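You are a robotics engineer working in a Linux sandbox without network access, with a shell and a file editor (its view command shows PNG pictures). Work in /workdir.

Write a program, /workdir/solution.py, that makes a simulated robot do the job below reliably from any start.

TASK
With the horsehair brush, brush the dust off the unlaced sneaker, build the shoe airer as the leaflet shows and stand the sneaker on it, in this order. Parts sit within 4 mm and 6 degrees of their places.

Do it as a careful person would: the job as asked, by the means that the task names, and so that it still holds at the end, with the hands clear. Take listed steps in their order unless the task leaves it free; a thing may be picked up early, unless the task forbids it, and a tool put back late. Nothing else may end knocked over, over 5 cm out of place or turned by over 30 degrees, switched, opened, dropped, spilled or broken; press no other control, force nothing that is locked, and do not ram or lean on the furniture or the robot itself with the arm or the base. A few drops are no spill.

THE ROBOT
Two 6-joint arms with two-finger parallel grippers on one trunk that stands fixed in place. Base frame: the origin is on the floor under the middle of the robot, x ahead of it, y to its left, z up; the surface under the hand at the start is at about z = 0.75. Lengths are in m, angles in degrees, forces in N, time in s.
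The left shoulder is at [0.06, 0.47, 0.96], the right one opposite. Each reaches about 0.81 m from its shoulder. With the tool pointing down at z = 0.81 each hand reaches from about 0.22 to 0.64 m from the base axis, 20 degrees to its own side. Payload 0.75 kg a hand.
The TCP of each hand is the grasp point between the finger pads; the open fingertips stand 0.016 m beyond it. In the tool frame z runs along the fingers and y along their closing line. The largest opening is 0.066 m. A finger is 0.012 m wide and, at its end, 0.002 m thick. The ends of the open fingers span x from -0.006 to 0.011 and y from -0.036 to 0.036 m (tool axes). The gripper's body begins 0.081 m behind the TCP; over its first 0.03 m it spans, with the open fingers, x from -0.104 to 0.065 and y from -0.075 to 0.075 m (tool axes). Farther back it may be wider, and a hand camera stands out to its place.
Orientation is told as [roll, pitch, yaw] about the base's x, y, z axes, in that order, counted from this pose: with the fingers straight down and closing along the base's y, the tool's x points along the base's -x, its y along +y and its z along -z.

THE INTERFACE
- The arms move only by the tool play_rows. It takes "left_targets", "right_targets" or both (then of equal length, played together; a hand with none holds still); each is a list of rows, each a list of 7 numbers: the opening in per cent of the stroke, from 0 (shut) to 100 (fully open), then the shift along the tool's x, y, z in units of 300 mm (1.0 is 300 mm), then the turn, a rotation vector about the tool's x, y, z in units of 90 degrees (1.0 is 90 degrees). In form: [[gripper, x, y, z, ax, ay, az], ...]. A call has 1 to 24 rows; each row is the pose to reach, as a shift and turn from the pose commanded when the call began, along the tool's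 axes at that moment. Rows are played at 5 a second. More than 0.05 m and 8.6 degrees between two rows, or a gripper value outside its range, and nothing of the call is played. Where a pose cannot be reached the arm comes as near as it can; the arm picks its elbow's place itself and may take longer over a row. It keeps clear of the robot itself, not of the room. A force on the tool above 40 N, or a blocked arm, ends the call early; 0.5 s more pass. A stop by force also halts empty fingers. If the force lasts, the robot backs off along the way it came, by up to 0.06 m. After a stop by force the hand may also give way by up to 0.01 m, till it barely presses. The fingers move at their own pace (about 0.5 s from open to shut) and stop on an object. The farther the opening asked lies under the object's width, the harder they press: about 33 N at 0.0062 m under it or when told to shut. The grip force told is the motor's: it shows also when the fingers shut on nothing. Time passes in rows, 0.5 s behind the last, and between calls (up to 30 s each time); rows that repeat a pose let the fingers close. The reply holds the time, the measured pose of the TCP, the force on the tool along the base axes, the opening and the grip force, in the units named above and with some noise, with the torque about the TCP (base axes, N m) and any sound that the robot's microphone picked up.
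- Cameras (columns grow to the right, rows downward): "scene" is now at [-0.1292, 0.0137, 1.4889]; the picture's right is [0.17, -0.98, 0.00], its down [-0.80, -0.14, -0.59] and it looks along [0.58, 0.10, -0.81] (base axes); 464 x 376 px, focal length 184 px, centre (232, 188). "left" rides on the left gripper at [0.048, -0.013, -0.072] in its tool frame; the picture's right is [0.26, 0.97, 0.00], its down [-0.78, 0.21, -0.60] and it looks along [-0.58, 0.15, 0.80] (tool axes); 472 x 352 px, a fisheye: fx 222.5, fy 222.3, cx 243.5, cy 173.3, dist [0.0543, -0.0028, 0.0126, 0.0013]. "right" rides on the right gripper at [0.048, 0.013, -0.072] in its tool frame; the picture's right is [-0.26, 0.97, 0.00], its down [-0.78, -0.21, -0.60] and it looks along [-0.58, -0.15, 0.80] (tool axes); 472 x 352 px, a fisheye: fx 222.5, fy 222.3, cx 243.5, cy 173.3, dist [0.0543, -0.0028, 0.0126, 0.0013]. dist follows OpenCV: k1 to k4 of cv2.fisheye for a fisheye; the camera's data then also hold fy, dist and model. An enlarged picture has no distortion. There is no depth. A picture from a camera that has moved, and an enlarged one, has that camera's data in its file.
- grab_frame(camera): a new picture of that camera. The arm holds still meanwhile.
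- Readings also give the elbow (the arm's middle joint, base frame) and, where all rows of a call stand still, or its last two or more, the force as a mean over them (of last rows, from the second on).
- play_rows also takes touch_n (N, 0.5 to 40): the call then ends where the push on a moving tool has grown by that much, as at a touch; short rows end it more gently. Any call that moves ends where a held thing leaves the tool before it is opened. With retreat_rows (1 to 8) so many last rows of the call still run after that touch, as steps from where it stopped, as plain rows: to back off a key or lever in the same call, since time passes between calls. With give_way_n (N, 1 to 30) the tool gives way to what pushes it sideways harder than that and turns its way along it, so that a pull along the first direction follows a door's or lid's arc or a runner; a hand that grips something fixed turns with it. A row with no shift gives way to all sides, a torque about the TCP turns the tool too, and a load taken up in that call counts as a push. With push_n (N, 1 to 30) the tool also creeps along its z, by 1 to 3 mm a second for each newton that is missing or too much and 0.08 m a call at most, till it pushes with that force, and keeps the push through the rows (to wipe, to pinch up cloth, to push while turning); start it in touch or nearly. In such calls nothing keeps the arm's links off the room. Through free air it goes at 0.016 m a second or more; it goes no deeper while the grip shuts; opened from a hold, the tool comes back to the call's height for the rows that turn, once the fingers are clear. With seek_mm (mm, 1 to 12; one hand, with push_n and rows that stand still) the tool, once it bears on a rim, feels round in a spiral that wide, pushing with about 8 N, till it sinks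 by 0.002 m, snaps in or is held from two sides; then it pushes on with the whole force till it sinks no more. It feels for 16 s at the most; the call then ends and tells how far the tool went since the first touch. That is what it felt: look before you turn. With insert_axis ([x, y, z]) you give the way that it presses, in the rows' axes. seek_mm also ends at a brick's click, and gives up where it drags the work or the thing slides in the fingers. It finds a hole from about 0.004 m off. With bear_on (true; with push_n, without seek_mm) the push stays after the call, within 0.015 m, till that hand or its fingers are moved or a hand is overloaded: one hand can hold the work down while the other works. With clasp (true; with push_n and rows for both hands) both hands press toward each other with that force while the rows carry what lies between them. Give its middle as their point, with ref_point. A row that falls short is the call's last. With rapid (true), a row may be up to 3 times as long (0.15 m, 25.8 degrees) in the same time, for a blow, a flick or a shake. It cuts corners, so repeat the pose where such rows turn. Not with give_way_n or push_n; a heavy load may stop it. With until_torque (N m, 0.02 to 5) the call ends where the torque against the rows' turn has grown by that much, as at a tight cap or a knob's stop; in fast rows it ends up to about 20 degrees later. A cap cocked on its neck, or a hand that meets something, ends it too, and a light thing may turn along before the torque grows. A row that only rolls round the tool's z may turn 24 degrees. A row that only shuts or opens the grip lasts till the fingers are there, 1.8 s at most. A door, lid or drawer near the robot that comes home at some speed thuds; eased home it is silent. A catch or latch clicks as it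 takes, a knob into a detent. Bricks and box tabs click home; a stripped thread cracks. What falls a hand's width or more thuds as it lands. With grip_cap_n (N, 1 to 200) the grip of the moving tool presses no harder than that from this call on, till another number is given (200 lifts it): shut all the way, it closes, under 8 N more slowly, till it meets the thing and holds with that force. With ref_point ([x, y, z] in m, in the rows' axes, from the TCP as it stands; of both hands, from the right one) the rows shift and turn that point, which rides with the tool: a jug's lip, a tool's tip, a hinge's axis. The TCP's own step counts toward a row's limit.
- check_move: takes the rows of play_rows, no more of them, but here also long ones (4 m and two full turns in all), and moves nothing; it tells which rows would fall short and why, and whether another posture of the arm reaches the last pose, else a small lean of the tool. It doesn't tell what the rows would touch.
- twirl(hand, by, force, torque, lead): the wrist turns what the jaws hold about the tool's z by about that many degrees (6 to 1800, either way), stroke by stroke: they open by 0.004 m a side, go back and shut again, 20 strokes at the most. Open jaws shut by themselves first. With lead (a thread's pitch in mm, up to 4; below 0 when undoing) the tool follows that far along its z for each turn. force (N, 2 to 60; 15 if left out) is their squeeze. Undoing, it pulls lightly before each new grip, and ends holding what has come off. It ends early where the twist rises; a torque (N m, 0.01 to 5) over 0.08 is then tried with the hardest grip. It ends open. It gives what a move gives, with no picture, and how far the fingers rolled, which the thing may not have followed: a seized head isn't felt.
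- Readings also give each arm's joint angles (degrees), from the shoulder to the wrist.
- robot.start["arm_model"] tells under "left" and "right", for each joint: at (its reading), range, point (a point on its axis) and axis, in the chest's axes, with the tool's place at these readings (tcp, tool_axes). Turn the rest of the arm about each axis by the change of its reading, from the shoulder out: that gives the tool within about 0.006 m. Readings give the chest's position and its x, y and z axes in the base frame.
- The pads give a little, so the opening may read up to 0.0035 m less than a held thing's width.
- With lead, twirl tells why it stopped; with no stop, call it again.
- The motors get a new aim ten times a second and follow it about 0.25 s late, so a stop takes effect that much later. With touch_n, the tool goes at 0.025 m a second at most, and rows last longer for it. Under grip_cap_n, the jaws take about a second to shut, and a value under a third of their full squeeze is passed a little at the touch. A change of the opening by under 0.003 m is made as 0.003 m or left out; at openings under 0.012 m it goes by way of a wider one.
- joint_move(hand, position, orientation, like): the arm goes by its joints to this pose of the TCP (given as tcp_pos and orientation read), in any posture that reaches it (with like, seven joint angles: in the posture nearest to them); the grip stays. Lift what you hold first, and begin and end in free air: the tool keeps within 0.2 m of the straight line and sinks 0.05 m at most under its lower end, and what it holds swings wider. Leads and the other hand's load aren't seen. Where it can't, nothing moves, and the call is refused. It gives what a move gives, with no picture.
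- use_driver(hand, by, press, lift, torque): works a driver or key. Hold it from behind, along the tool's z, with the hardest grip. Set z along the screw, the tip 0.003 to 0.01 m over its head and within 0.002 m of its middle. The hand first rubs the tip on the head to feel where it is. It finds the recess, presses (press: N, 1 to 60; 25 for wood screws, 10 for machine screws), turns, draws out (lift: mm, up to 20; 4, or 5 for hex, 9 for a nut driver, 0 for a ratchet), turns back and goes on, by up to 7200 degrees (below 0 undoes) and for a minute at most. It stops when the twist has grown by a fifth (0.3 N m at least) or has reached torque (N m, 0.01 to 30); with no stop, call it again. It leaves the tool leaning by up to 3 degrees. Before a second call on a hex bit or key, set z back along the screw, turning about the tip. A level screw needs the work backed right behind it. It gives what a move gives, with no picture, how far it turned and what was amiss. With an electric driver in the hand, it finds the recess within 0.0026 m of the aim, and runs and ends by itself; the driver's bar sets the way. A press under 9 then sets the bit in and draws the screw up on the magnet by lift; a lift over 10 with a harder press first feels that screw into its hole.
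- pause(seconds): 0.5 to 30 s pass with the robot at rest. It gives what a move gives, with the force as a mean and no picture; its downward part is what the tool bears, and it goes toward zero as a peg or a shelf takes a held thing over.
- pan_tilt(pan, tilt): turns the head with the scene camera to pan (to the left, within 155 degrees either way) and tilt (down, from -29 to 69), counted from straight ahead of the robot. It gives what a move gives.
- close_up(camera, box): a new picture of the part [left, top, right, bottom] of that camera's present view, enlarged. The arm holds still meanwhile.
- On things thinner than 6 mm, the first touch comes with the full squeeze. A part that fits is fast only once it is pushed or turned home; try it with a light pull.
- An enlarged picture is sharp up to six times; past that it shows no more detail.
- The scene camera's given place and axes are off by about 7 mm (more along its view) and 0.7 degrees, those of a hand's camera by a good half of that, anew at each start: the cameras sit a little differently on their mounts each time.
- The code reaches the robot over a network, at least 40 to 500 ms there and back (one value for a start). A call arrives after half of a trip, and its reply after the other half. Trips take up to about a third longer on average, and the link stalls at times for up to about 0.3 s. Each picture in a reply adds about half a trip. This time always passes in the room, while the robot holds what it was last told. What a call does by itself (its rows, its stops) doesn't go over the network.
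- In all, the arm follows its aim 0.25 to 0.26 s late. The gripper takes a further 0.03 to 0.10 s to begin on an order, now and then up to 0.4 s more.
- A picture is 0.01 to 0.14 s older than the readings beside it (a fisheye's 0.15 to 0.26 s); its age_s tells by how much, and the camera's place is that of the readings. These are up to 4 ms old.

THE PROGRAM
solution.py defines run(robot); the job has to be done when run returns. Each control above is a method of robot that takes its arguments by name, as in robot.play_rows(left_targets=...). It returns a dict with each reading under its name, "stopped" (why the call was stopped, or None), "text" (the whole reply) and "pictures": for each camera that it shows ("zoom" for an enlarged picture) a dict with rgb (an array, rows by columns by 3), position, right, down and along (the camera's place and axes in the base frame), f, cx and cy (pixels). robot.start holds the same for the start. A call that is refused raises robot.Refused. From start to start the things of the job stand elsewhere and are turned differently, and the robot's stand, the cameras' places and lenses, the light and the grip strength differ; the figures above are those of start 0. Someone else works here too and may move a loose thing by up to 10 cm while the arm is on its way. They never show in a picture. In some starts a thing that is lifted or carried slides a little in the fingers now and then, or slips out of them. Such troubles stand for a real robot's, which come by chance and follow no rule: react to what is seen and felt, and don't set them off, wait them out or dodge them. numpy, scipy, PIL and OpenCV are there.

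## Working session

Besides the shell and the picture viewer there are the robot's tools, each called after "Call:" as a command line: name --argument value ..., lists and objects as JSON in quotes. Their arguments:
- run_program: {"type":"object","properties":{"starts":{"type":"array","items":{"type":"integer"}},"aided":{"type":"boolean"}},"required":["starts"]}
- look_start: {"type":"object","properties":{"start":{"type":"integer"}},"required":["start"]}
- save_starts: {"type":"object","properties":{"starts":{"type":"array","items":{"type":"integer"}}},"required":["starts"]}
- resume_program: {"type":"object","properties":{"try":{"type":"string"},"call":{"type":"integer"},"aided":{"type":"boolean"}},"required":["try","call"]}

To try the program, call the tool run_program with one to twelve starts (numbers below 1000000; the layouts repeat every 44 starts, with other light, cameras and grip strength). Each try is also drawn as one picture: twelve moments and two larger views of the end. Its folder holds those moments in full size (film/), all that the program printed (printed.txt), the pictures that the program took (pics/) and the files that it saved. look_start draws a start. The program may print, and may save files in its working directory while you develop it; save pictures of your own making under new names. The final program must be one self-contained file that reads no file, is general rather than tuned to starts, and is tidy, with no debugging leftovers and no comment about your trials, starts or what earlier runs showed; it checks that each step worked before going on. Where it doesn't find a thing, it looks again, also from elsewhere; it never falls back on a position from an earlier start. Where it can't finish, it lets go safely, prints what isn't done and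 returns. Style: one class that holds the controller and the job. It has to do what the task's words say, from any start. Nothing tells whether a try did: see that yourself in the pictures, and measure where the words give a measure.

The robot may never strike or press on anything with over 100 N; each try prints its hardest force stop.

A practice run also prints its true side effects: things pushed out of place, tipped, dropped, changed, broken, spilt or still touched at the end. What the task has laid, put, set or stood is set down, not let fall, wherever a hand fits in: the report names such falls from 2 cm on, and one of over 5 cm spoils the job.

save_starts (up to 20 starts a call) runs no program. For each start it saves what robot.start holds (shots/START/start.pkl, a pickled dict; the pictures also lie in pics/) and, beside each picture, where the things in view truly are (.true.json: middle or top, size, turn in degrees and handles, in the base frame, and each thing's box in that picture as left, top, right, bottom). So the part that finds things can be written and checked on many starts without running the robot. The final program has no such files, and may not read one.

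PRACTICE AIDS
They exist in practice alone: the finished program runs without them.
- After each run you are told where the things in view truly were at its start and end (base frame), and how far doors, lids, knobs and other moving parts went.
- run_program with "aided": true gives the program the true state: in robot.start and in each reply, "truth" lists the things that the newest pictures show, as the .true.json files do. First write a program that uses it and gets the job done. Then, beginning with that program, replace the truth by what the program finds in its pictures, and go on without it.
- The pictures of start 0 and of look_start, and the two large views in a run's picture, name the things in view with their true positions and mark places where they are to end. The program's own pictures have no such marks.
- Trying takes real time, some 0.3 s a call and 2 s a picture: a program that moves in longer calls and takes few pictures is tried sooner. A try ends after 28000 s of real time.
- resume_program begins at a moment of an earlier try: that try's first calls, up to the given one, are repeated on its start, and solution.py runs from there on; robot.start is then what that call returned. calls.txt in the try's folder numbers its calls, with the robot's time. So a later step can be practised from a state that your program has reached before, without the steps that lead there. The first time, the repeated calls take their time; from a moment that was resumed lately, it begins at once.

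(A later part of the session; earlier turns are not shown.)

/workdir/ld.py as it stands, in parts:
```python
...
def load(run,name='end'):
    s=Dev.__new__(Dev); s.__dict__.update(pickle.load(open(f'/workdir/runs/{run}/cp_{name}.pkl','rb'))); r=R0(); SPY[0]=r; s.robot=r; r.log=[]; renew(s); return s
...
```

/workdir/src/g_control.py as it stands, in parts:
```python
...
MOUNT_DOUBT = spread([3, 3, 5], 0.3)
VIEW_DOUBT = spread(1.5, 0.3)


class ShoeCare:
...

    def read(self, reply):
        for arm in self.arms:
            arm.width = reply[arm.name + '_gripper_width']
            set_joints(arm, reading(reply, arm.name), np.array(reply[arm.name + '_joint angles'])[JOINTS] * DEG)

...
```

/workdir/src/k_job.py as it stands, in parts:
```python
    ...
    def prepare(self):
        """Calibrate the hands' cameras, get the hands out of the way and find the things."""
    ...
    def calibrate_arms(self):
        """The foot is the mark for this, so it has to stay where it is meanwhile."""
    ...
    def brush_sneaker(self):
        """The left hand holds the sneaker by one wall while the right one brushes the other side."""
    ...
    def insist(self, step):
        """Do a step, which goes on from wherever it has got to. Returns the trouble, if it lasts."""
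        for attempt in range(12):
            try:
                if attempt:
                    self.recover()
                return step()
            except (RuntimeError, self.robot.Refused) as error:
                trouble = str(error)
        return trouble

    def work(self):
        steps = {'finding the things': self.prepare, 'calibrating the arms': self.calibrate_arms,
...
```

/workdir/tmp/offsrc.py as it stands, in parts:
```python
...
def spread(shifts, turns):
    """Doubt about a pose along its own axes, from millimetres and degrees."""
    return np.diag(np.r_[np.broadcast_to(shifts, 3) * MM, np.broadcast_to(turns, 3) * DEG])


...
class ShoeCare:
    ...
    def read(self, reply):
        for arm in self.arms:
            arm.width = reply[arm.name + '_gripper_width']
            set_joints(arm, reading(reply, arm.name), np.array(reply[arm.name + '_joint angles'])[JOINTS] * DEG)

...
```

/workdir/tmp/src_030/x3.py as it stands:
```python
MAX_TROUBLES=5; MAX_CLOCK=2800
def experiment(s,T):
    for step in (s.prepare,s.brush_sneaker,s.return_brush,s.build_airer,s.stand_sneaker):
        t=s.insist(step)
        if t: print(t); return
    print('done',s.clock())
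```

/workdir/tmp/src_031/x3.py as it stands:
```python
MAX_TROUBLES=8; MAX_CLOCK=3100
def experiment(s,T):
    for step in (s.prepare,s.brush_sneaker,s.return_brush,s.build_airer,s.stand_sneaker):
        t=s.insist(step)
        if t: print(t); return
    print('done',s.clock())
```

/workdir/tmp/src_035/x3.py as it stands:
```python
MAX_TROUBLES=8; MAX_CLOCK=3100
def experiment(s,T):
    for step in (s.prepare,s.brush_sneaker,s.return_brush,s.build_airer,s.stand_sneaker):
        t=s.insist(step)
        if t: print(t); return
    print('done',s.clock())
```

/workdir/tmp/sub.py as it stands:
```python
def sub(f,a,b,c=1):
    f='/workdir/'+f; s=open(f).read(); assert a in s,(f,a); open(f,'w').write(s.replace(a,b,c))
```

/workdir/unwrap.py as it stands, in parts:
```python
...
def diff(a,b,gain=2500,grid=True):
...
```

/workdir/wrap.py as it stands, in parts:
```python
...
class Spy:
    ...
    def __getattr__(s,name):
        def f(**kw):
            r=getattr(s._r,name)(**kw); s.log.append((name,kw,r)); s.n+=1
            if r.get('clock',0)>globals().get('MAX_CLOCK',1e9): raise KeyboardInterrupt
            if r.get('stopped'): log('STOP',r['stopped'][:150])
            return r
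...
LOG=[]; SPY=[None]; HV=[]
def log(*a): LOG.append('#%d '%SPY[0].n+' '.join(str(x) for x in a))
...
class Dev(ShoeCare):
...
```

Call:
run_program --starts '[0,1,2,3,4,8]' --aided true

```text
start 0: the program ran to its end; ended at 16 s after 1 calls; force stops 0; side effects: none; picture: runs/036_start0/film.png
truly, at the start (base frame, m): horsehair brush middle [0.508, -0.012, 0.771], turned -95.0 degrees; unlaced sneaker middle [0.512, 0.236, 0.814], turned -89.0 degrees; notched airer side middle [0.265, 0.36, 0.794], turned -90.0 degrees; notched airer side middle [0.365, 0.36, 0.794], turned -90.0 degrees; heel stop middle [0.392, -0.296, 0.777], turned -89.0 degrees; airer slat middle [0.315, -0.257, 0.763], turned -90.0 degrees; airer slat middle [0.416, -0.153, 0.763], turned 174.0 degrees; airer slat middle [0.303, -0.199, 0.763], turned -75.0 degrees; airer slat middle [0.315, -0.128, 0.763], turned -90.0 degrees; airer slat middle [0.315, -0.085, 0.763], turned -90.0 degrees; airer foot middle [0.315, 0.085, 0.765], turned -90.0 degrees; airer parts board middle [0.315, 0.085, 0.759], turned -90.0 degrees; shoe stacker middle [0.591, -0.195, 0.824], turned -92.0 degrees; laced sneaker middle [0.582, -0.193, 0.805], turned 6.0 degrees; tin lid middle [0.53, -0.385, 0.767], turned -80.0 degrees; small spray bottle trigger middle [0.475, -0.515, 0.93], turned to -0.0 degrees (shut 0.0, open 20.0)
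truly, at the end (base frame, m): horsehair brush middle [0.508, -0.012, 0.771], turned -95.0 degrees; unlaced sneaker middle [0.512, 0.236, 0.814], turned -89.0 degrees; notched airer side middle [0.265, 0.36, 0.794], turned -90.0 degrees; notched airer side middle [0.365, 0.36, 0.794], turned -90.0 degrees; heel stop middle [0.392, -0.296, 0.777], turned -89.0 degrees; airer slat middle [0.315, -0.257, 0.763], turned -90.0 degrees; airer slat middle [0.416, -0.153, 0.763], turned 174.0 degrees; airer slat middle [0.303, -0.199, 0.763], turned -75.0 degrees; airer slat middle [0.315, -0.128, 0.763], turned -90.0 degrees; airer slat middle [0.315, -0.085, 0.763], turned -90.0 degrees; airer foot middle [0.315, 0.085, 0.765], turned -90.0 degrees; airer parts board middle [0.315, 0.085, 0.759], turned -90.0 degrees; shoe stacker middle [0.591, -0.195, 0.824], turned -92.0 degrees; laced sneaker middle [0.582, -0.193, 0.805], turned 6.0 degrees; tin lid middle [0.53, -0.385, 0.767], turned -80.0 degrees; small spray bottle trigger middle [0.475, -0.515, 0.93], turned to -0.0 degrees (shut 0.0, open 20.0)
truly, parts that move: small spray bottle trigger turns from 0 (shut) to 20 (open) degrees: -0 at the start, -0 to -0 on the way, -0 at the end
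wall 10:52:49 10:53:09

start 1: the program ran to its end; ended at 16 s after 1 calls; force stops 0; side effects: none; picture: runs/036_start1/film.png
truly, at the start (base frame, m): horsehair brush middle [0.479, -0.039, 0.771], turned -91.0 degrees; unlaced sneaker middle [0.572, 0.218, 0.814], turned 118.0 degrees; notched airer side middle [0.265, 0.36, 0.794], turned -90.0 degrees; notched airer side middle [0.365, 0.36, 0.794], turned -90.0 degrees; heel stop middle [0.315, -0.3, 0.777], turned -90.0 degrees; airer slat middle [0.315, -0.257, 0.763], turned -90.0 degrees; airer slat middle [0.315, -0.214, 0.763], turned -90.0 degrees; airer slat middle [0.323, -0.18, 0.763], turned -90.0 degrees; airer slat middle [0.315, -0.128, 0.763], turned -90.0 degrees; airer slat middle [0.315, -0.085, 0.763], turned -90.0 degrees; airer foot middle [0.315, 0.085, 0.765], turned -90.0 degrees; airer parts board middle [0.315, 0.085, 0.759], turned -90.0 degrees; shoe stacker middle [0.591, -0.195, 0.824], turned -92.0 degrees; laced sneaker middle [0.582, -0.193, 0.805], turned 6.0 degrees
truly, at the end (base frame, m): horsehair brush middle [0.479, -0.039, 0.771], turned -91.0 degrees; unlaced sneaker middle [0.572, 0.218, 0.814], turned 118.0 degrees; notched airer side middle [0.265, 0.36, 0.794], turned -90.0 degrees; notched airer side middle [0.365, 0.36, 0.794], turned -90.0 degrees; heel stop middle [0.315, -0.3, 0.777], turned -90.0 degrees; airer slat middle [0.315, -0.257, 0.763], turned -90.0 degrees; airer slat middle [0.315, -0.214, 0.763], turned -90.0 degrees; airer slat middle [0.323, -0.18, 0.763], turned -90.0 degrees; airer slat middle [0.315, -0.128, 0.763], turned -90.0 degrees; airer slat middle [0.315, -0.085, 0.763], turned -90.0 degrees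; airer foot middle [0.315, 0.085, 0.765], turned -90.0 degrees; airer parts board middle [0.315, 0.085, 0.759], turned -90.0 degrees; shoe stacker middle [0.591, -0.195, 0.824], turned -92.0 degrees; laced sneaker middle [0.582, -0.193, 0.805], turned 6.0 degrees
wall 10:51:55 10:52:14

start 2: the program ran to its end; ended at 16 s after 1 calls; force stops 0; side effects: none; picture: runs/036_start2/film.png
truly, at the start (base frame, m): horsehair brush middle [0.543, -0.002, 0.771], turned -105.0 degrees; unlaced sneaker middle [0.558, 0.239, 0.814], turned -89.0 degrees; notched airer side middle [0.315, 0.36, 0.794], turned -90.0 degrees; notched airer side middle [0.415, 0.36, 0.794], turned -90.0 degrees; heel stop middle [0.365, -0.3, 0.777], turned -90.0 degrees; airer slat middle [0.365, -0.257, 0.763], turned -90.0 degrees; airer slat middle [0.365, -0.214, 0.763], turned -90.0 degrees; airer slat middle [0.365, -0.171, 0.763], turned -90.0 degrees; airer slat middle [0.365, -0.128, 0.763], turned -90.0 degrees; airer slat middle [0.365, -0.085, 0.763], turned -90.0 degrees; airer foot middle [0.365, 0.085, 0.765], turned -90.0 degrees; airer parts board middle [0.365, 0.085, 0.759], turned -90.0 degrees; shoe stacker middle [0.641, -0.195, 0.824], turned -92.0 degrees; laced sneaker middle [0.632, -0.193, 0.805], turned 6.0 degrees; tin lid middle [0.58, -0.385, 0.767], turned -80.0 degrees; small spray bottle trigger middle [0.525, -0.515, 0.93], turned to -0.0 degrees (shut 0.0, open 20.0)
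truly, at the end (base frame, m): horsehair brush middle [0.543, -0.002, 0.771], turned -105.0 degrees; unlaced sneaker middle [0.558, 0.239, 0.814], turned -89.0 degrees; notched airer side middle [0.315, 0.36, 0.794], turned -90.0 degrees; notched airer side middle [0.415, 0.36, 0.794], turned -90.0 degrees; heel stop middle [0.365, -0.3, 0.777], turned -90.0 degrees; airer slat middle [0.365, -0.257, 0.763], turned -90.0 degrees; airer slat middle [0.365, -0.214, 0.763], turned -90.0 degrees; airer slat middle [0.365, -0.171, 0.763], turned -90.0 degrees; airer slat middle [0.365, -0.128, 0.763], turned -90.0 degrees; airer slat middle [0.365, -0.085, 0.763], turned -90.0 degrees; airer foot middle [0.365, 0.085, 0.765], turned -90.0 degrees; airer parts board middle [0.365, 0.085, 0.759], turned -90.0 degrees; shoe stacker middle [0.641, -0.195, 0.824], turned -92.0 degrees; laced sneaker middle [0.632, -0.193, 0.805], turned 6.0 degrees; tin lid middle [0.58, -0.385, 0.767], turned -80.0 degrees; small spray bottle trigger middle [0.525, -0.515, 0.93], turned to -0.0 degrees (shut 0.0, open 20.0)
truly, parts that move: small spray bottle trigger turns from 0 (shut) to 20 (open) degrees: -0 at the start, -0 to -0 on the way, -0 at the end
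wall 10:51:55 10:52:14

start 3: the program ran to its end; ended at 16 s after 1 calls; force stops 0; side effects: none; picture: runs/036_start3/film.png
truly, at the start (base frame, m): horsehair brush middle [0.49, -0.107, 0.771], turned -72.0 degrees; unlaced sneaker middle [0.524, 0.118, 0.814], turned -86.0 degrees; notched airer side middle [0.265, 0.26, 0.794], turned -90.0 degrees; notched airer side middle [0.365, 0.26, 0.794], turned -90.0 degrees; heel stop middle [0.315, -0.4, 0.777], turned -90.0 degrees; airer slat middle [0.315, -0.357, 0.763], turned -90.0 degrees; airer slat middle [0.304, -0.314, 0.763], turned -94.0 degrees; airer slat middle [0.315, -0.271, 0.763], turned -90.0 degrees; airer slat middle [0.315, -0.228, 0.763], turned -90.0 degrees; airer slat middle [0.315, -0.185, 0.763], turned -90.0 degrees; airer foot middle [0.315, -0.015, 0.765], turned -90.0 degrees; airer parts board middle [0.315, -0.015, 0.759], turned -90.0 degrees; shoe stacker middle [0.591, -0.295, 0.824], turned -92.0 degrees; laced sneaker middle [0.582, -0.293, 0.805], turned 6.0 degrees; tin lid middle [0.53, -0.485, 0.767], turned -80.0 degrees; polish tin middle [0.53, -0.485, 0.759], turned -80.0 degrees
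truly, at the end (base frame, m): horsehair brush middle [0.49, -0.107, 0.771], turned -72.0 degrees; unlaced sneaker middle [0.524, 0.118, 0.814], turned -86.0 degrees; notched airer side middle [0.265, 0.26, 0.794], turned -90.0 degrees; notched airer side middle [0.365, 0.26, 0.794], turned -90.0 degrees; heel stop middle [0.315, -0.4, 0.777], turned -90.0 degrees; airer slat middle [0.315, -0.357, 0.763], turned -90.0 degrees; airer slat middle [0.304, -0.314, 0.763], turned -94.0 degrees; airer slat middle [0.315, -0.271, 0.763], turned -90.0 degrees; airer slat middle [0.315, -0.228, 0.763], turned -90.0 degrees; airer slat middle [0.315, -0.185, 0.763], turned -90.0 degrees; airer foot middle [0.315, -0.015, 0.765], turned -90.0 degrees; airer parts board middle [0.315, -0.015, 0.759], turned -90.0 degrees; shoe stacker middle [0.591, -0.295, 0.824], turned -92.0 degrees; laced sneaker middle [0.582, -0.293, 0.805], turned 6.0 degrees; tin lid middle [0.53, -0.485, 0.767], turned -80.0 degrees; polish tin middle [0.53, -0.485, 0.759], turned -80.0 degrees
wall 10:52:49 10:53:08

start 4: the program ran to its end; ended at 16 s after 1 calls; force stops 0; side effects: none; picture: runs/036_start4/film.png
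truly, at the start (base frame, m): horsehair brush middle [0.496, -0.023, 0.771], turned -79.0 degrees; unlaced sneaker middle [0.571, 0.218, 0.814], turned 58.0 degrees; notched airer side middle [0.265, 0.36, 0.794], turned -90.0 degrees; notched airer side middle [0.365, 0.36, 0.794], turned -90.0 degrees; heel stop middle [0.315, -0.3, 0.777], turned -90.0 degrees; airer slat middle [0.315, -0.257, 0.763], turned -90.0 degrees; airer slat middle [0.315, -0.214, 0.763], turned -90.0 degrees; airer slat middle [0.315, -0.171, 0.763], turned -90.0 degrees; airer slat middle [0.315, -0.128, 0.763], turned -90.0 degrees; airer slat middle [0.359, -0.089, 0.763], turned -83.0 degrees; airer foot middle [0.315, 0.085, 0.765], turned -90.0 degrees; airer parts board middle [0.315, 0.085, 0.759], turned -90.0 degrees; shoe stacker middle [0.591, -0.195, 0.824], turned -92.0 degrees; laced sneaker middle [0.582, -0.193, 0.805], turned 6.0 degrees; tin lid middle [0.53, -0.385, 0.767], turned -80.0 degrees; small spray bottle trigger middle [0.475, -0.515, 0.93], turned to -0.0 degrees (shut 0.0, open 20.0)
truly, at the end (base frame, m): horsehair brush middle [0.496, -0.023, 0.771], turned -79.0 degrees; unlaced sneaker middle [0.571, 0.218, 0.814], turned 58.0 degrees; notched airer side middle [0.265, 0.36, 0.794], turned -90.0 degrees; notched airer side middle [0.365, 0.36, 0.794], turned -90.0 degrees; heel stop middle [0.315, -0.3, 0.777], turned -90.0 degrees; airer slat middle [0.315, -0.257, 0.763], turned -90.0 degrees; airer slat middle [0.315, -0.214, 0.763], turned -90.0 degrees; airer slat middle [0.315, -0.171, 0.763], turned -90.0 degrees; airer slat middle [0.315, -0.128, 0.763], turned -90.0 degrees; airer slat middle [0.359, -0.089, 0.763], turned -83.0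 degrees; airer foot middle [0.315, 0.085, 0.765], turned -90.0 degrees; airer parts board middle [0.315, 0.085, 0.759], turned -90.0 degrees; shoe stacker middle [0.591, -0.195, 0.824], turned -92.0 degrees; laced sneaker middle [0.582, -0.193, 0.805], turned 6.0 degrees; tin lid middle [0.53, -0.385, 0.767], turned -80.0 degrees; small spray bottle trigger middle [0.475, -0.515, 0.93], turned to -0.0 degrees (shut 0.0, open 20.0)
truly, parts that move: small spray bottle trigger turns from 0 (shut) to 20 (open) degrees: -0 at the start, -0 to -0 on the way, -0 at the end
wall 10:51:56 10:52:16

start 8: the program ran to its end; ended at 16 s after 1 calls; force stops 0; side effects: none; picture: runs/036_start8/film.png
truly, at the start (base frame, m): horsehair brush middle [0.496, -0.069, 0.771], turned -103.0 degrees; unlaced sneaker middle [0.579, 0.115, 0.814], turned 0.0 degrees; notched airer side middle [0.265, 0.31, 0.794], turned -90.0 degrees; notched airer side middle [0.365, 0.31, 0.794], turned -90.0 degrees; heel stop middle [0.315, -0.35, 0.777], turned -90.0 degrees; airer slat middle [0.315, -0.307, 0.763], turned -90.0 degrees; airer slat middle [0.315, -0.264, 0.763], turned -90.0 degrees; airer slat middle [0.315, -0.221, 0.763], turned -90.0 degrees; airer slat middle [0.315, -0.178, 0.763], turned -90.0 degrees; airer slat middle [0.315, -0.135, 0.763], turned -90.0 degrees; airer foot middle [0.315, 0.035, 0.765], turned -90.0 degrees; airer parts board middle [0.315, 0.035, 0.759], turned -90.0 degrees; shoe stacker middle [0.591, -0.245, 0.824], turned -92.0 degrees; laced sneaker middle [0.582, -0.243, 0.805], turned 6.0 degrees; small spray bottle trigger middle [0.475, -0.565, 0.93], turned to -0.0 degrees (shut 0.0, open 20.0);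 tin lid middle [0.53, -0.435, 0.767], turned -80.0 degrees
truly, at the end (base frame, m): horsehair brush middle [0.496, -0.069, 0.771], turned -103.0 degrees; unlaced sneaker middle [0.579, 0.115, 0.814], turned 0.0 degrees; notched airer side middle [0.265, 0.31, 0.794], turned -90.0 degrees; notched airer side middle [0.365, 0.31, 0.794], turned -90.0 degrees; heel stop middle [0.315, -0.35, 0.777], turned -90.0 degrees; airer slat middle [0.315, -0.307, 0.763], turned -90.0 degrees; airer slat middle [0.315, -0.264, 0.763], turned -90.0 degrees; airer slat middle [0.315, -0.221, 0.763], turned -90.0 degrees; airer slat middle [0.315, -0.178, 0.763], turned -90.0 degrees; airer slat middle [0.315, -0.135, 0.763], turned -90.0 degrees; airer foot middle [0.315, 0.035, 0.765], turned -90.0 degrees; airer parts board middle [0.315, 0.035, 0.759], turned -90.0 degrees; shoe stacker middle [0.591, -0.245, 0.824], turned -92.0 degrees; laced sneaker middle [0.582, -0.243, 0.805], turned 6.0 degrees; small spray bottle trigger middle [0.475, -0.565, 0.93], turned to -0.0 degrees (shut 0.0, open 20.0); tin lid middle [0.53, -0.435, 0.767], turned -80.0 degrees
truly, parts that move: small spray bottle trigger turns from 0 (shut) to 20 (open) degrees: -0 at the start, -0 to -0 on the way, -0 at the end
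wall 10:51:56 10:52:15
```

Call:
run_program --starts '[11,12]' --aided true

```text
start 11: the program ran to its end; ended at 16 s after 1 calls; force stops 0; side effects: none; picture: runs/037_start11/film.png
truly, at the start (base frame, m): horsehair brush middle [0.485, 0.055, 0.771], turned -88.0 degrees; unlaced sneaker middle [0.511, 0.273, 0.814], turned -89.0 degrees; notched airer side middle [0.265, 0.46, 0.794], turned -90.0 degrees; notched airer side middle [0.365, 0.46, 0.794], turned -90.0 degrees; heel stop middle [0.315, -0.2, 0.777], turned -90.0 degrees; airer slat middle [0.315, -0.157, 0.763], turned -90.0 degrees; airer slat middle [0.315, -0.114, 0.763], turned -90.0 degrees; airer slat middle [0.315, -0.071, 0.763], turned -90.0 degrees; airer slat middle [0.315, -0.028, 0.763], turned -90.0 degrees; airer slat middle [0.315, 0.015, 0.763], turned -90.0 degrees; airer foot middle [0.315, 0.185, 0.765], turned -90.0 degrees; airer parts board middle [0.315, 0.185, 0.759], turned -90.0 degrees; shoe stacker middle [0.591, -0.095, 0.824], turned -92.0 degrees; laced sneaker middle [0.582, -0.093, 0.805], turned 6.0 degrees; small spray bottle trigger middle [0.475, -0.415, 0.93], turned to -0.0 degrees (shut 0.0, open 20.0); leaflet middle [0.31, -0.44, 0.883], turned -90.0 degrees
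truly, at the end (base frame, m): horsehair brush middle [0.485, 0.055, 0.771], turned -88.0 degrees; unlaced sneaker middle [0.511, 0.273, 0.814], turned -89.0 degrees; notched airer side middle [0.265, 0.46, 0.794], turned -90.0 degrees; notched airer side middle [0.365, 0.46, 0.794], turned -90.0 degrees; heel stop middle [0.315, -0.2, 0.777], turned -90.0 degrees; airer slat middle [0.315, -0.157, 0.763], turned -90.0 degrees; airer slat middle [0.315, -0.114, 0.763], turned -90.0 degrees; airer slat middle [0.315, -0.071, 0.763], turned -90.0 degrees; airer slat middle [0.315, -0.028, 0.763], turned -90.0 degrees; airer slat middle [0.315, 0.015, 0.763], turned -90.0 degrees; airer foot middle [0.315, 0.185, 0.765], turned -90.0 degrees; airer parts board middle [0.315, 0.185, 0.759], turned -90.0 degrees; shoe stacker middle [0.591, -0.095, 0.824], turned -92.0 degrees; laced sneaker middle [0.582, -0.093, 0.805], turned 6.0 degrees; small spray bottle trigger middle [0.475, -0.415, 0.93], turned to -0.0 degrees (shut 0.0, open 20.0); leaflet middle [0.31, -0.44, 0.883], turned -90.0 degrees
truly, parts that move: small spray bottle trigger turns from 0 (shut) to 20 (open) degrees: -0 at the start, -0 to -0 on the way, -0 at the end
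wall 10:54:20 10:54:43

start 12: the program ran to its end; ended at 16 s after 1 calls; force stops 0; side effects: none; picture: runs/037_start12/film.png
truly, at the start (base frame, m): horsehair brush middle [0.505, 0.12, 0.771], turned -106.0 degrees; unlaced sneaker middle [0.533, 0.345, 0.814], turned 97.0 degrees; notched airer side middle [0.265, 0.46, 0.794], turned -90.0 degrees; notched airer side middle [0.365, 0.46, 0.794], turned -90.0 degrees; heel stop middle [0.315, -0.2, 0.777], turned -90.0 degrees; airer slat middle [0.315, -0.157, 0.763], turned -90.0 degrees; airer slat middle [0.315, -0.114, 0.763], turned -90.0 degrees; airer slat middle [0.315, -0.071, 0.763], turned -90.0 degrees; airer slat middle [0.315, -0.028, 0.763], turned -90.0 degrees; airer slat middle [0.315, 0.015, 0.763], turned -90.0 degrees; airer foot middle [0.315, 0.185, 0.765], turned -90.0 degrees; airer parts board middle [0.315, 0.185, 0.759], turned -90.0 degrees; shoe stacker middle [0.591, -0.095, 0.824], turned -92.0 degrees; laced sneaker middle [0.582, -0.093, 0.805], turned 6.0 degrees; small spray bottle trigger middle [0.475, -0.415, 0.93], turned to -0.0 degrees (shut 0.0, open 20.0)
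truly, at the end (base frame, m): horsehair brush middle [0.505, 0.12, 0.771], turned -106.0 degrees; unlaced sneaker middle [0.533, 0.345, 0.814], turned 97.0 degrees; notched airer side middle [0.265, 0.46, 0.794], turned -90.0 degrees; notched airer side middle [0.365, 0.46, 0.794], turned -90.0 degrees; heel stop middle [0.315, -0.2, 0.777], turned -90.0 degrees; airer slat middle [0.315, -0.157, 0.763], turned -90.0 degrees; airer slat middle [0.315, -0.114, 0.763], turned -90.0 degrees; airer slat middle [0.315, -0.071, 0.763], turned -90.0 degrees; airer slat middle [0.315, -0.028, 0.763], turned -90.0 degrees; airer slat middle [0.315, 0.015, 0.763], turned -90.0 degrees; airer foot middle [0.315, 0.185, 0.765], turned -90.0 degrees; airer parts board middle [0.315, 0.185, 0.759], turned -90.0 degrees; shoe stacker middle [0.591, -0.095, 0.824], turned -92.0 degrees; laced sneaker middle [0.582, -0.093, 0.805], turned 6.0 degrees; small spray bottle trigger middle [0.475, -0.415, 0.93], turned to -0.0 degrees (shut 0.0, open 20.0)
truly, parts that move: small spray bottle trigger turns from 0 (shut) to 20 (open) degrees: -0 at the start, -0 to -0 on the way, -0 at the end
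wall 10:54:19 10:54:40
```

```bash
cd /workdir; cat > /tmp/a.py <<'E'
import pickle,numpy as np,re
for run in ('035_start24','035_start25'):
    L=pickle.load(open(f'/workdir/runs/{run}/log.pkl','rb')); C=[l.split() for l in open(f'/workdir/runs/{run}/calls.txt')]
    t=np.r_[0,[float(c[1]) for c in C]]; d=np.diff(t); kind=[c[3] for c in C]
    rows=np.array([len(next(iter(kw.values()))) if n=='play_rows' else 0 for n,kw,r in L[1:]])
    for k in set(kind):
        m=np.array([x==k for x in kind]); e=d[m]-.2*rows[m]; print(run,k,m.sum(),'total %.0f rows %.0f'%(d[m].sum(),.2*rows[m].sum()),'extra pct',np.percentile(e,[5,25,50,75,95]).round(2),'above floor %.0f'%(e-np.percentile(e,10)).sum())
    txt=open(f'/workdir/runs/{run}/dev.txt').read()
    print(' measure cpu',sum(float(x) for x in re.findall(r'  m .* (\S+)s\n',txt)),'BAD',sum(float(x) for x in re.findall(r'  m .*BAD.* (\S+)s\n',txt)),'station',sum(float(x) for x in re.findall(r'STATION.* (\S+)s\n',txt)))
E
python3 /tmp/a.py; grep -A12 'CLEAN 2 ' runs/035_start25/dev.txt | cut -c1-200 | head -14; sed -n 138,152p runs/035_start25/calls.txt | tr '\n' ';'
```

```text
035_start24 play_rows 511 total 1725 rows 1119 extra pct [0.6  0.7  0.8  1.2  2.75] above floor 249
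035_start24 grab_frame 120 total 17 rows 0 extra pct [0.1 0.1 0.1 0.2 0.2] above floor 5
035_start24 close_up 236 total 84 rows 0 extra pct [0.1 0.2 0.2 0.5 0.8] above floor 60
035_start24 pause 173 total 200 rows 0 extra pct [1.1 1.1 1.2 1.2 1.2] above floor 9
035_start24 pan_tilt 1 total 1 rows 0 extra pct [1.2 1.2 1.2 1.2 1.2] above floor 0
 measure cpu 103.7 BAD 22.9 station 54.0
035_start25 play_rows 518 total 1758 rows 1184 extra pct [0.6  0.7  0.7  1.1  2.51] above floor 263
035_start25 grab_frame 115 total 14 rows 0 extra pct [0.1  0.1  0.1  0.15 0.2 ] above floor 3
035_start25 close_up 229 total 75 rows 0 extra pct [0.1 0.1 0.2 0.5 0.7] above floor 52
035_start25 pause 170 total 191 rows 0 extra pct [1.1 1.1 1.1 1.1 1.2] above floor 4
035_start25 pan_tilt 1 total 1 rows 0 extra pct [1.1 1.1 1.1 1.1 1.1] above floor 0
 measure cpu 100.7 BAD 22.8 station 46.0
#137 CLEAN 2 gain 0.036 [36.] [64] holds [-2.  1. -6. -1.  2. -0.] [ 6.  1.  3.  4. -7. -1.] t=294
#137 STATION 3 cost 1.0 (405 72 823.0 y-6.3) 1s
#141  m sneaker OK 162/231 s0.74 (401 69 821.1 y-6.8)  tool[-0.6 -0.7  0.  -0.   0.  -0. ] [-0.2 -0.2 -0.3 -0.9  0.7 -0. ] 0.3s
#150  m brush OK 128/144 s0.91 (263 -286 889.3 y59.7)  tool[ 0.   0.  -0.3  0.2  0.1  0.1] [ 0.5 -0.1  0.  -0.8 -0.6 -0.1] 0.3s
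#151  m sneaker OK 162/228 s0.73 (404 70 822.5 y-6.3)  tool[-0.1  0.   0.2 -0.   0.  -0. ] [ 0.2  0.  -0.1  0.1  0.  -0. ] 0.3s
#151 CLEAN 3 gain 0.029 [29.] [64] holds [-2.  0. -6. -2.  3. -0.] [ 6.  1.  3.  3. -7. -1.] t=326
#151 STATION 4 cost 1.5 (405 2 816.1 y-50.2) 1s
#155  m sneaker OK 223/364 s0.59 (402 3 817.4 y-50.5)  tool[ 0.1  0.2  0.2 -0.   0.   0. ] [ 0.3 -0.   0.1  0.5 -0.7 -0. ] 0.2s
#164  m brush OK 137/144 s0.96 (260 -288 889.3 y59.3)  tool[-0.1  0.  -0.2  0.2  0.1  0.2] [ 0.2 -0.1 -0.2  0.4 -0.1  0.1] 0.4s
#165  m sneaker OK 219/362 s0.57 (404 4 818.7 y-50.4)  tool[ 0.2 -0.  -0.1  0.   0.   0. ] [ 0.3  0.   0.   0.4 -0.  -0. ] 0.3s
#165 CLEAN 4 gain 0.030 [30.] [64] holds [-1.  0. -6. -1.  2. -0.] [ 6.  1.  3.  3. -7. -1.] t=359
#165 STATION 5 cost 0.8 (405 2 800.0 y-49.7) 1s
#169  m sneaker OK 213/351 s0.58 (401 1 797.6 y-49.9)  tool[-0.6 -0.8 -0.3  0.  -0.   0. ] [-0.1 -0.1  0.2 -0.8  0.4 -0.1] 0.3s
138 297.5 s play_rows;139 298.3 s play_rows;140 299.4 s pause;141 299.6 s close_up;142 304.8 s play_rows;143 309.7 s play_rows;144 314.2 s play_rows;145 318.4 s play_rows;146 319.9 s play_rows;147 324.4 s play_rows;148 325.6 s pause;149 325.7 s grab_frame;150 325.9 s close_up;151 326.4 s close_up;152 330.3 s play_rows;
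```

```bash
cd /workdir; cat > /tmp/e.py <<'E'
from sub import sub
sub('src/g_control.py','''VIEW_DOUBT = spread(1.5, 0.3)
''','''VIEW_DOUBT = spread(1.5, 0.3)
PATIENCE = 6000  # seconds after which a step that goes wrong isn't tried again
''')
sub('src/g_control.py','''    def read(self, reply):
''','''    def read(self, reply):
        self.time = reply['clock']
''')
sub('src/k_job.py','''                trouble = str(error)
        return trouble''','''                trouble = str(error)
            if self.time > PATIENCE:
                break
        return trouble''')
sub('wrap.py','''            if r.get('clock',0)>globals().get('MAX_CLOCK',1e9): raise KeyboardInterrupt''','''            if r.get('clock',0)>globals().get('MAX_CLOCK',1e9) or _time.time()>globals().get('MAX_WALL',1e12): raise KeyboardInterrupt''')
E
PYTHONPATH=tmp python3 /tmp/e.py; cat > /tmp/a.py <<'E'
from sn import *
log_=pickle.load(open('/workdir/runs/035_start25/log.pkl','rb'))
print('clock' in log_[0][2], all('clock' in r for n,k,r in log_ if 'left_tcp_pos' in r))
class Replay:
    start=log_[0][2]; Refused=KeyError; i=0; extra=0
    def __getattr__(s,name):
        def f(**kw):
            if s.i==45 and not s.extra and name=='pause': return log_[45][2]
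            if s.i==45 and not s.extra: s.extra=1; return log_[437][2]
            s.i+=1; n,k,r=log_[s.i]; assert n==name,(s.i,n,name)
            if n=='play_rows':
                a,b=(np.array(next(iter(x.values()))) for x in (k,kw)); 
                if a.shape!=b.shape or np.abs(a-b).max()>.01: print(s.i,'differs',a.shape,b.shape)
            return r
        return f
SPY[0]=spy=Spy(Replay()); s=Dev(spy)
try: s.prepare(); s.calibrate_arms(); s.brush_sneaker()
except AssertionError as e: print(e)
print('\n'.join(l[:150] for l in LOG if l.split()[1]!='m' or 'foot' in l)[:3500])
E
grep '#43[5-8] ' runs/035_start25/dev.txt | cut -c1-80; (cd tmp; timeout 70 ../py /tmp/a.py > rp.txt 2>&1; rm -f m0*.jpg) & W=400 timeout 170 ./py mock.py bras 12,100,0 > tmp/m0.txt 2>&1; wait; cat tmp/rp.txt tmp/m0.txt
```

```text
#435  m brush OK 165/177 s0.93 (306 -17 760.0 y-89.9)   brush[ 0.9  1.1  0.   0.
#435 RELEASED brush off [-1.1  0.9  0.   0.   0.  -0.4] misplaced [1.3 1.3 0. ] 
#436  m foot OK 915/969 s0.92 (305 42 756.0 y0.6)   foot[-0.  -0.1  0.   0.   0.
#437  m side OK 152/170 s0.89 (252 323 756.0 y0.5)   side[ 0.3  6.5  0.   0.   0
#438  m side OK 147/179 s0.81 (353 318 756.0 y0.7)   side[ 0.6 -0.1  0.   0.   0
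(12, 0.1, 0.0) FAIL brush_sneaker: no hand can take the brush where it is to go carry < bring < brush_sneaker cpu 0 pics 1
```

```bash
cd /workdir; cat mk.sh; cat x3.py; cat wrap.py; cat mocks.sh; cat /tmp/a.py; wc -l src/*
```

```text
#!/bin/bash
# mk.sh [exp]  -> solution.py ; with an experiment file the dev wrapper is appended
cd /workdir
if [ -n "$1" ]; then cat src/[a-y]_*.py wrap.py $1 > solution.py; else cat src/[a-z]_*.py > solution.py; fi
python3 -m py_compile solution.py && wc -l solution.py
MAX_TROUBLES=8; MAX_CLOCK=3100
def experiment(s,T):
    for step in (s.prepare,s.calibrate_arms,s.brush_sneaker,s.return_brush,s.build_airer,s.stand_sneaker):
        t=s.insist(step)
        if t: print(t); return
    print('done',s.clock())


# ======== dev wrapper
import pickle, traceback, time as _time
np.set_printoptions(precision=2,suppress=True,linewidth=200)
def mmdeg(g): return np.r_[g[:3]/MM,g[3:]/DEG].round(1)
def P(a): return '(%.0f %.0f %.1f y%.1f)'%(*(a[:3,3]/MM),yaw_of(a))
class Spy:
    def __init__(s,robot): s._r=robot; s.start=robot.start; s.Refused=robot.Refused; s.log=[('start',{},robot.start)]; s.n=0
    def __getattr__(s,name):
        def f(**kw):
            r=getattr(s._r,name)(**kw); s.log.append((name,kw,r)); s.n+=1
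            if r.get('clock',0)>globals().get('MAX_CLOCK',1e9) or _time.time()>globals().get('MAX_WALL',1e12): raise KeyboardInterrupt
            if r.get('stopped'): log('STOP',r['stopped'][:150])
            return r
        return f
LOG=[]; SPY=[None]; HV=[]
def log(*a): LOG.append('#%d '%SPY[0].n+' '.join(str(x) for x in a))
def truth(r):
    T={}
    for x in r.get('truth') or []: T.setdefault(x['name'],[]).append(x)
    return T
def draw(view,things,wanted=None,s=2,gamma=.7):
    im=(255*(view.rgb[:,:,::-1]/255.)**gamma).astype(np.uint8); im=cv2.resize(im,None,fx=s,fy=s,interpolation=cv2.INTER_CUBIC)
    e=visible_edges(view,things,wanted or things)
    if len(e.points):
      for p,c in zip(project(view,e.points)[0],e.contrast):
        x,y=np.round((p+.5)*s-.5).astype(int); im[y:y+2,x:x+2]=(0,0,255) if norm(c)>.2 else (255,255,0)
    return im
_fit=fit; LAST=[None]
def fit(views,things,wanted,free,tries=1):
    r=_fit(views,things,wanted,free,tries); LAST[0]=(r,wanted); return r
TN={'side':'notched airer side','slat':'airer slat','heel stop':'heel stop','brush':'horsehair brush','sneaker':'unlaced sneaker','foot':'airer foot','board':'airer parts board'}
class Dev(ShoeCare):
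    tfoot=None
    def err(s,thing):
        """estimate minus truth, relative to the foot (mm), from the newest picture"""
        for n,kw,r in s.robot.log[:-3:-1] if hasattr(s.robot,'log') else []:
            T=truth(r)
            if 'airer foot' in T: s.tfoot=T['airer foot'][0]
            if T.get(TN[thing.name]) and s.tfoot:
                c=apply(world(thing),(thing.corners.min(0)+thing.corners.max(0))/2)-world(s.foot)[:3,3]+(0,0,BOARD_TOP)
                f=np.r_[s.tfoot['centre'][:2],0]; t=min(T[TN[thing.name]],key=lambda t:norm(np.array(t['centre'])-f-c)); tc=np.array(t['centre'])-f
                return 'TRUE(%.0f %.0f %.0f y%.0f t%.0f) err(%.1f %.1f %.1f)'%(*tc/MM,t['yaw'],t['tilt'],*(c-tc)/MM)
        return ''
    def measure(self,views,things,loose,arm=None,*a,**kw):
        t0=_time.process_time(); before=[n.at.copy() for n,_ in loose]; tb=arm.tool.at.copy() if arm else None; thing=things[0]
        ok=super().measure(views,things,loose,arm,*a,**kw); n=self.robot.n; r,wanted=LAST[0]
        cnt=['%d/%d'%(r.met[own].sum(),r.count[own].sum()) for own in ([p in t.parts for p in wanted] for t in things)]
        log(' m',thing.name,'OK' if ok else 'BAD',*cnt,'s%.2f'%r.support,P(world(thing)),self.err(thing),'tool%s'%mmdeg(gap(tb,arm.tool.at)) if arm else '',*['%s%s'%(getattr(x,'name',''),mmdeg(gap(b,x.at))) for b,(x,_) in zip(before,loose)][:2],'%.1fs'%(_time.process_time()-t0))
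        ims=[draw(v,self.in_sight(),wanted) for v in views]; h=max(i.shape[0] for i in ims)
        cv2.imwrite('m%04d_%d.jpg'%(n,getattr(self,'_k',0)),np.hstack([np.pad(i,((0,h-i.shape[0]),(0,0),(0,0))) for i in ims]),[1,85]); self._k=getattr(self,'_k',0)+1
        return ok
    def find(s,group,*a,**k):
        log('FIND',group[0].name); t0=_time.process_time(); super().find(group,*a,**k); log('FOUND',*[P(world(t))+'up%s'%world(t)[:3,2]+s.err(t) for t in group],'%.0fs'%(_time.process_time()-t0))
    def pick(s,thing,way):
        log('PICK',thing.name,way.arm.name,'cost %.1f'%way.cost,'grasp',mmdeg(gap(DOWN,way.grasp.at)).round(),'lean %.0f'%(turn_of(way.lean)[0]/DEG),'t=%.0f'%s.clock()); super().pick(thing,way); log(' picked w=%.1f'%(way.arm.width/MM))
    def put(s,arm,place):
        log('PUT',arm.held.name,arm.name,P(inverse(world(s.foot))@world(place))); s._place=place; super().put(arm,place)
    def watch_load(s,arm,place=None):
        v=s._v=super().watch_load(arm,place)
        if place: log('  off place',rel(world(place),world(arm.held)),'F',s.force(arm))
        return v
    def release(s,arm,place):
        thing=arm.held; super().release(arm,place); log('RELEASED',thing.name,'off',rel(world(place),world(thing)),'misplaced',(misplaced(thing,world(place))/MM).round(1),s.err(thing),'t=%.0f'%s.clock())
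    def last(s,key):
        return next((r[key] for n,kw,r in s.robot.log[::-1] if key in r),0)
    def clock(s): return s.last('clock')
    def force(s,arm): return np.round(s.last(arm.name+'_force')).astype(int)
    def clean(s,patch):
        s._h=[]; super().clean(patch); d=np.diff(s._h,axis=0).reshape(len(s._h)-1,-1)
        log('CLEAN',s.patches.index(patch),'gain %.3f'%patch.gain,(np.nanmedian(d,1)*1000).round(),np.isfinite(d).sum(1),'holds',*[mmdeg(gap(np.eye(4),a.hold.at)).round() for a in s.arms],'t=%.0f'%s.clock())
    def hues(s,p):
        h=super().hues(p); s._h.append(h); v=s._v
        HV.append(dict(kind='hue',n=s.robot.n,patch=s.patches.index(p),rgb=v.rgb.astype(np.uint8),f=v.f,centre=v.centre,at=inverse(world(s.sneaker))@world(v.camera),world=world(s.sneaker),hold=s.arms[0].hold.at,tool=s.arms[0].tool.at,g=s.sneaker.at))
        return h
    def rub(s,p,b,d):
        R=s.arms[1]; e=dict(kind='rub',n=s.robot.n,patch=s.patches.index(p),brush=b,depth=d,hold=R.hold.at.copy(),g=s.brush.at,world=world(s.sneaker),errors=R.errors.copy()); HV.append(e); super().rub(p,b,d); e['hold2']=R.hold.at.copy(); e['n2']=s.robot.n
    def station(s,p):
        t0=_time.process_time(); w=super().station(p); log('STATION',s.patches.index(p),'cost %.1f'%w.cost,P(w.at),'%.0fs'%(_time.process_time()-t0)); return w
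    def recover(s):
        log('RECOVER')
        try: super().recover()
        except Exception as e: log('TROUBLE in recover',repr(e),where(e)); raise
    def insist(s,step):
        def logged():
            try: return step()
            except Exception as e:
                log('TROUBLE',repr(e),where(e),'t=%.0f'%s.clock()); s.troubles=getattr(s,'troubles',0)+1; checkpoint(s,'t%d'%s.troubles)
                if s.troubles>=globals().get('MAX_TROUBLES',99): raise KeyboardInterrupt
                raise
        checkpoint(s,step.__name__); return super().insist(logged)
def where(e): return '<'.join(f.name for f in traceback.extract_tb(e.__traceback__)[:0:-1])
def checkpoint(s,name):
    pickle.dump({k:v for k,v in s.__dict__.items() if k not in('robot','_v')},open('cp_%s.pkl'%name,'wb')); log('CHECKPOINT',name)
def renew(s):
    """give a checkpoint's things the present shapes and kinds"""
    for ts,shapes,kind in (([s.board],[BOARD,CLEATS],FIXTURE_KIND),([s.foot],[FOOT],FIXTURE_KIND),(s.sides,[SIDE],SIDE_KIND),([s.heel_stop],[HEEL_STOP],HEEL_STOP_KIND),(s.slats,[SLAT],SLAT_KIND),([s.brush],BRUSH,BRUSH_KIND),([s.sneaker],SNEAKER,SNEAKER_KIND)):
        for t in ts:
            t.__dict__.update(kind)
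            for p,sh in zip(t.parts,shapes): p.shape=sh
    for p,sh in zip(s.room[:2]+s.room[-1:],(TABLE,PLATFORM,KEEP_OUT)): p.shape=sh
    for a in s.arms:
        for p,sh in zip(a.body+[a.pod],FINGERS+KNUCKLES+[PALM,FOREARM,CAMERA_POD]): p.shape=sh
    s.shunned=[]; s.lost=[]; s.platform=s.room[1]
    for a in s.arms:
        if a.held and not getattr(a,'grasp',0): a.grasp=a.held.grasps[0]
def shot(name,*views):
    ims=[(255*(v.rgb[:,:,::-1]/255.)**.8).astype(np.uint8) for v in views]; h=max(i.shape[0] for i in ims)
    cv2.imwrite('s_%s.png'%name,np.hstack([np.pad(i,((0,h-i.shape[0]),(0,0),(0,0))) for i in ims]))
def look(s,arm,aim,d,dist,half=.12,off=(-12,0)):
    d=unit(np.array(d,float)); best=None
    for roll in range(0,360,20):
        x=unit(np.cross(d,(0,0,1.))); C=pose(aim-d*dist,np.array([x,np.cross(d,x),d]).T)@spin(z=roll)@spin(*off)
        t=C@inverse(arm.camera.at); q=joints_for(arm,t)
        if q is None or t[2,2]>-.1: continue
        if (best is None or -t[2,2]>best[0]) and s.clearance(arm,q,arm.width)>.022: best=(-t[2,2],t)
    if not best: log('no look'); return []
    s.travel(arm,best[1]); v=s.hand_view(arm); h=np.array([472,352])*half; c=np.clip(project(v,aim)[0],h,np.array([472,352])-h)
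    return [v,make_view(s.robot.close_up(camera=arm.name,box=np.r_[c-h,c+h].tolist())['pictures']['zoom'],arm.camera)]
def tru(s,name):
    for n,kw,r in s.robot.log[::-1]:
        t=truth(r).get(name)
        if t: return [{k:x[k] for k in ('centre','yaw','tilt','foot_top_z') if k in x} for x in t]
def rel(a,b): return mmdeg(gap(np.eye(4),inverse(a)@b))
def run(robot):
    spy=SPY[0]=Spy(robot)
    if 'RESUME' in globals(): s=Dev.__new__(Dev); s.__dict__.update(pickle.load(open(RESUME,'rb'))); s.robot=spy; renew(s)
    else: s=Dev(spy)
    try: experiment(s,truth(robot.start))
    except KeyboardInterrupt: print('too many troubles')
    except Exception: print(traceback.format_exc()); log(traceback.format_exc())
    finally:
        checkpoint(s,'end'); pickle.dump(HV,open('hv.pkl','wb')); pickle.dump(spy.log,open('log.pkl','wb')); open('dev.txt','w').write('\n'.join(LOG)+'\n')
#!/bin/bash
# mocks.sh steps layouts... (two processes)
cd /workdir; st=$1; shift; a=(); b=(); i=0
for k in "$@"; do if ((i++%2)); then b+=($k); else a+=($k); fi; done
timeout 560 ./py mock.py $st ${a[@]} > tmp/m0.txt 2>&1 &
sleep 1; timeout 560 ./py mock.py $st ${b[@]} > tmp/m1.txt 2>&1; wait; cat tmp/m0.txt tmp/m1.txt | sort -n | cut -c1-${W:-520}
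from sn import *
log_=pickle.load(open('/workdir/runs/035_start25/log.pkl','rb'))
print('clock' in log_[0][2], all('clock' in r for n,k,r in log_ if 'left_tcp_pos' in r))
class Replay:
    start=log_[0][2]; Refused=KeyError; i=0; extra=0
    def __getattr__(s,name):
        def f(**kw):
            if s.i==45 and not s.extra and name=='pause': return log_[45][2]
            if s.i==45 and not s.extra: s.extra=1; return log_[437][2]
            s.i+=1; n,k,r=log_[s.i]; assert n==name,(s.i,n,name)
            if n=='play_rows':
                a,b=(np.array(next(iter(x.values()))) for x in (k,kw)); 
                if a.shape!=b.shape or np.abs(a-b).max()>.01: print(s.i,'differs',a.shape,b.shape)
            return r
        return f
SPY[0]=spy=Spy(Replay()); s=Dev(spy)
try: s.prepare(); s.calibrate_arms(); s.brush_sneaker()
except AssertionError as e: print(e)
print('\n'.join(l[:150] for l in LOG if l.split()[1]!='m' or 'foot' in l)[:3500])
   130 src/a_head.py
    86 src/b_shapes.py
    93 src/c_parts.py
   248 src/d_fit.py
   210 src/e_arm.py
   189 src/f_kinds.py
   150 src/g_control.py
   243 src/h_see.py
   279 src/i_handle.py
   127 src/j_brush.py
   151 src/k_job.py
     4 src/z_run.py
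  1910 total
```

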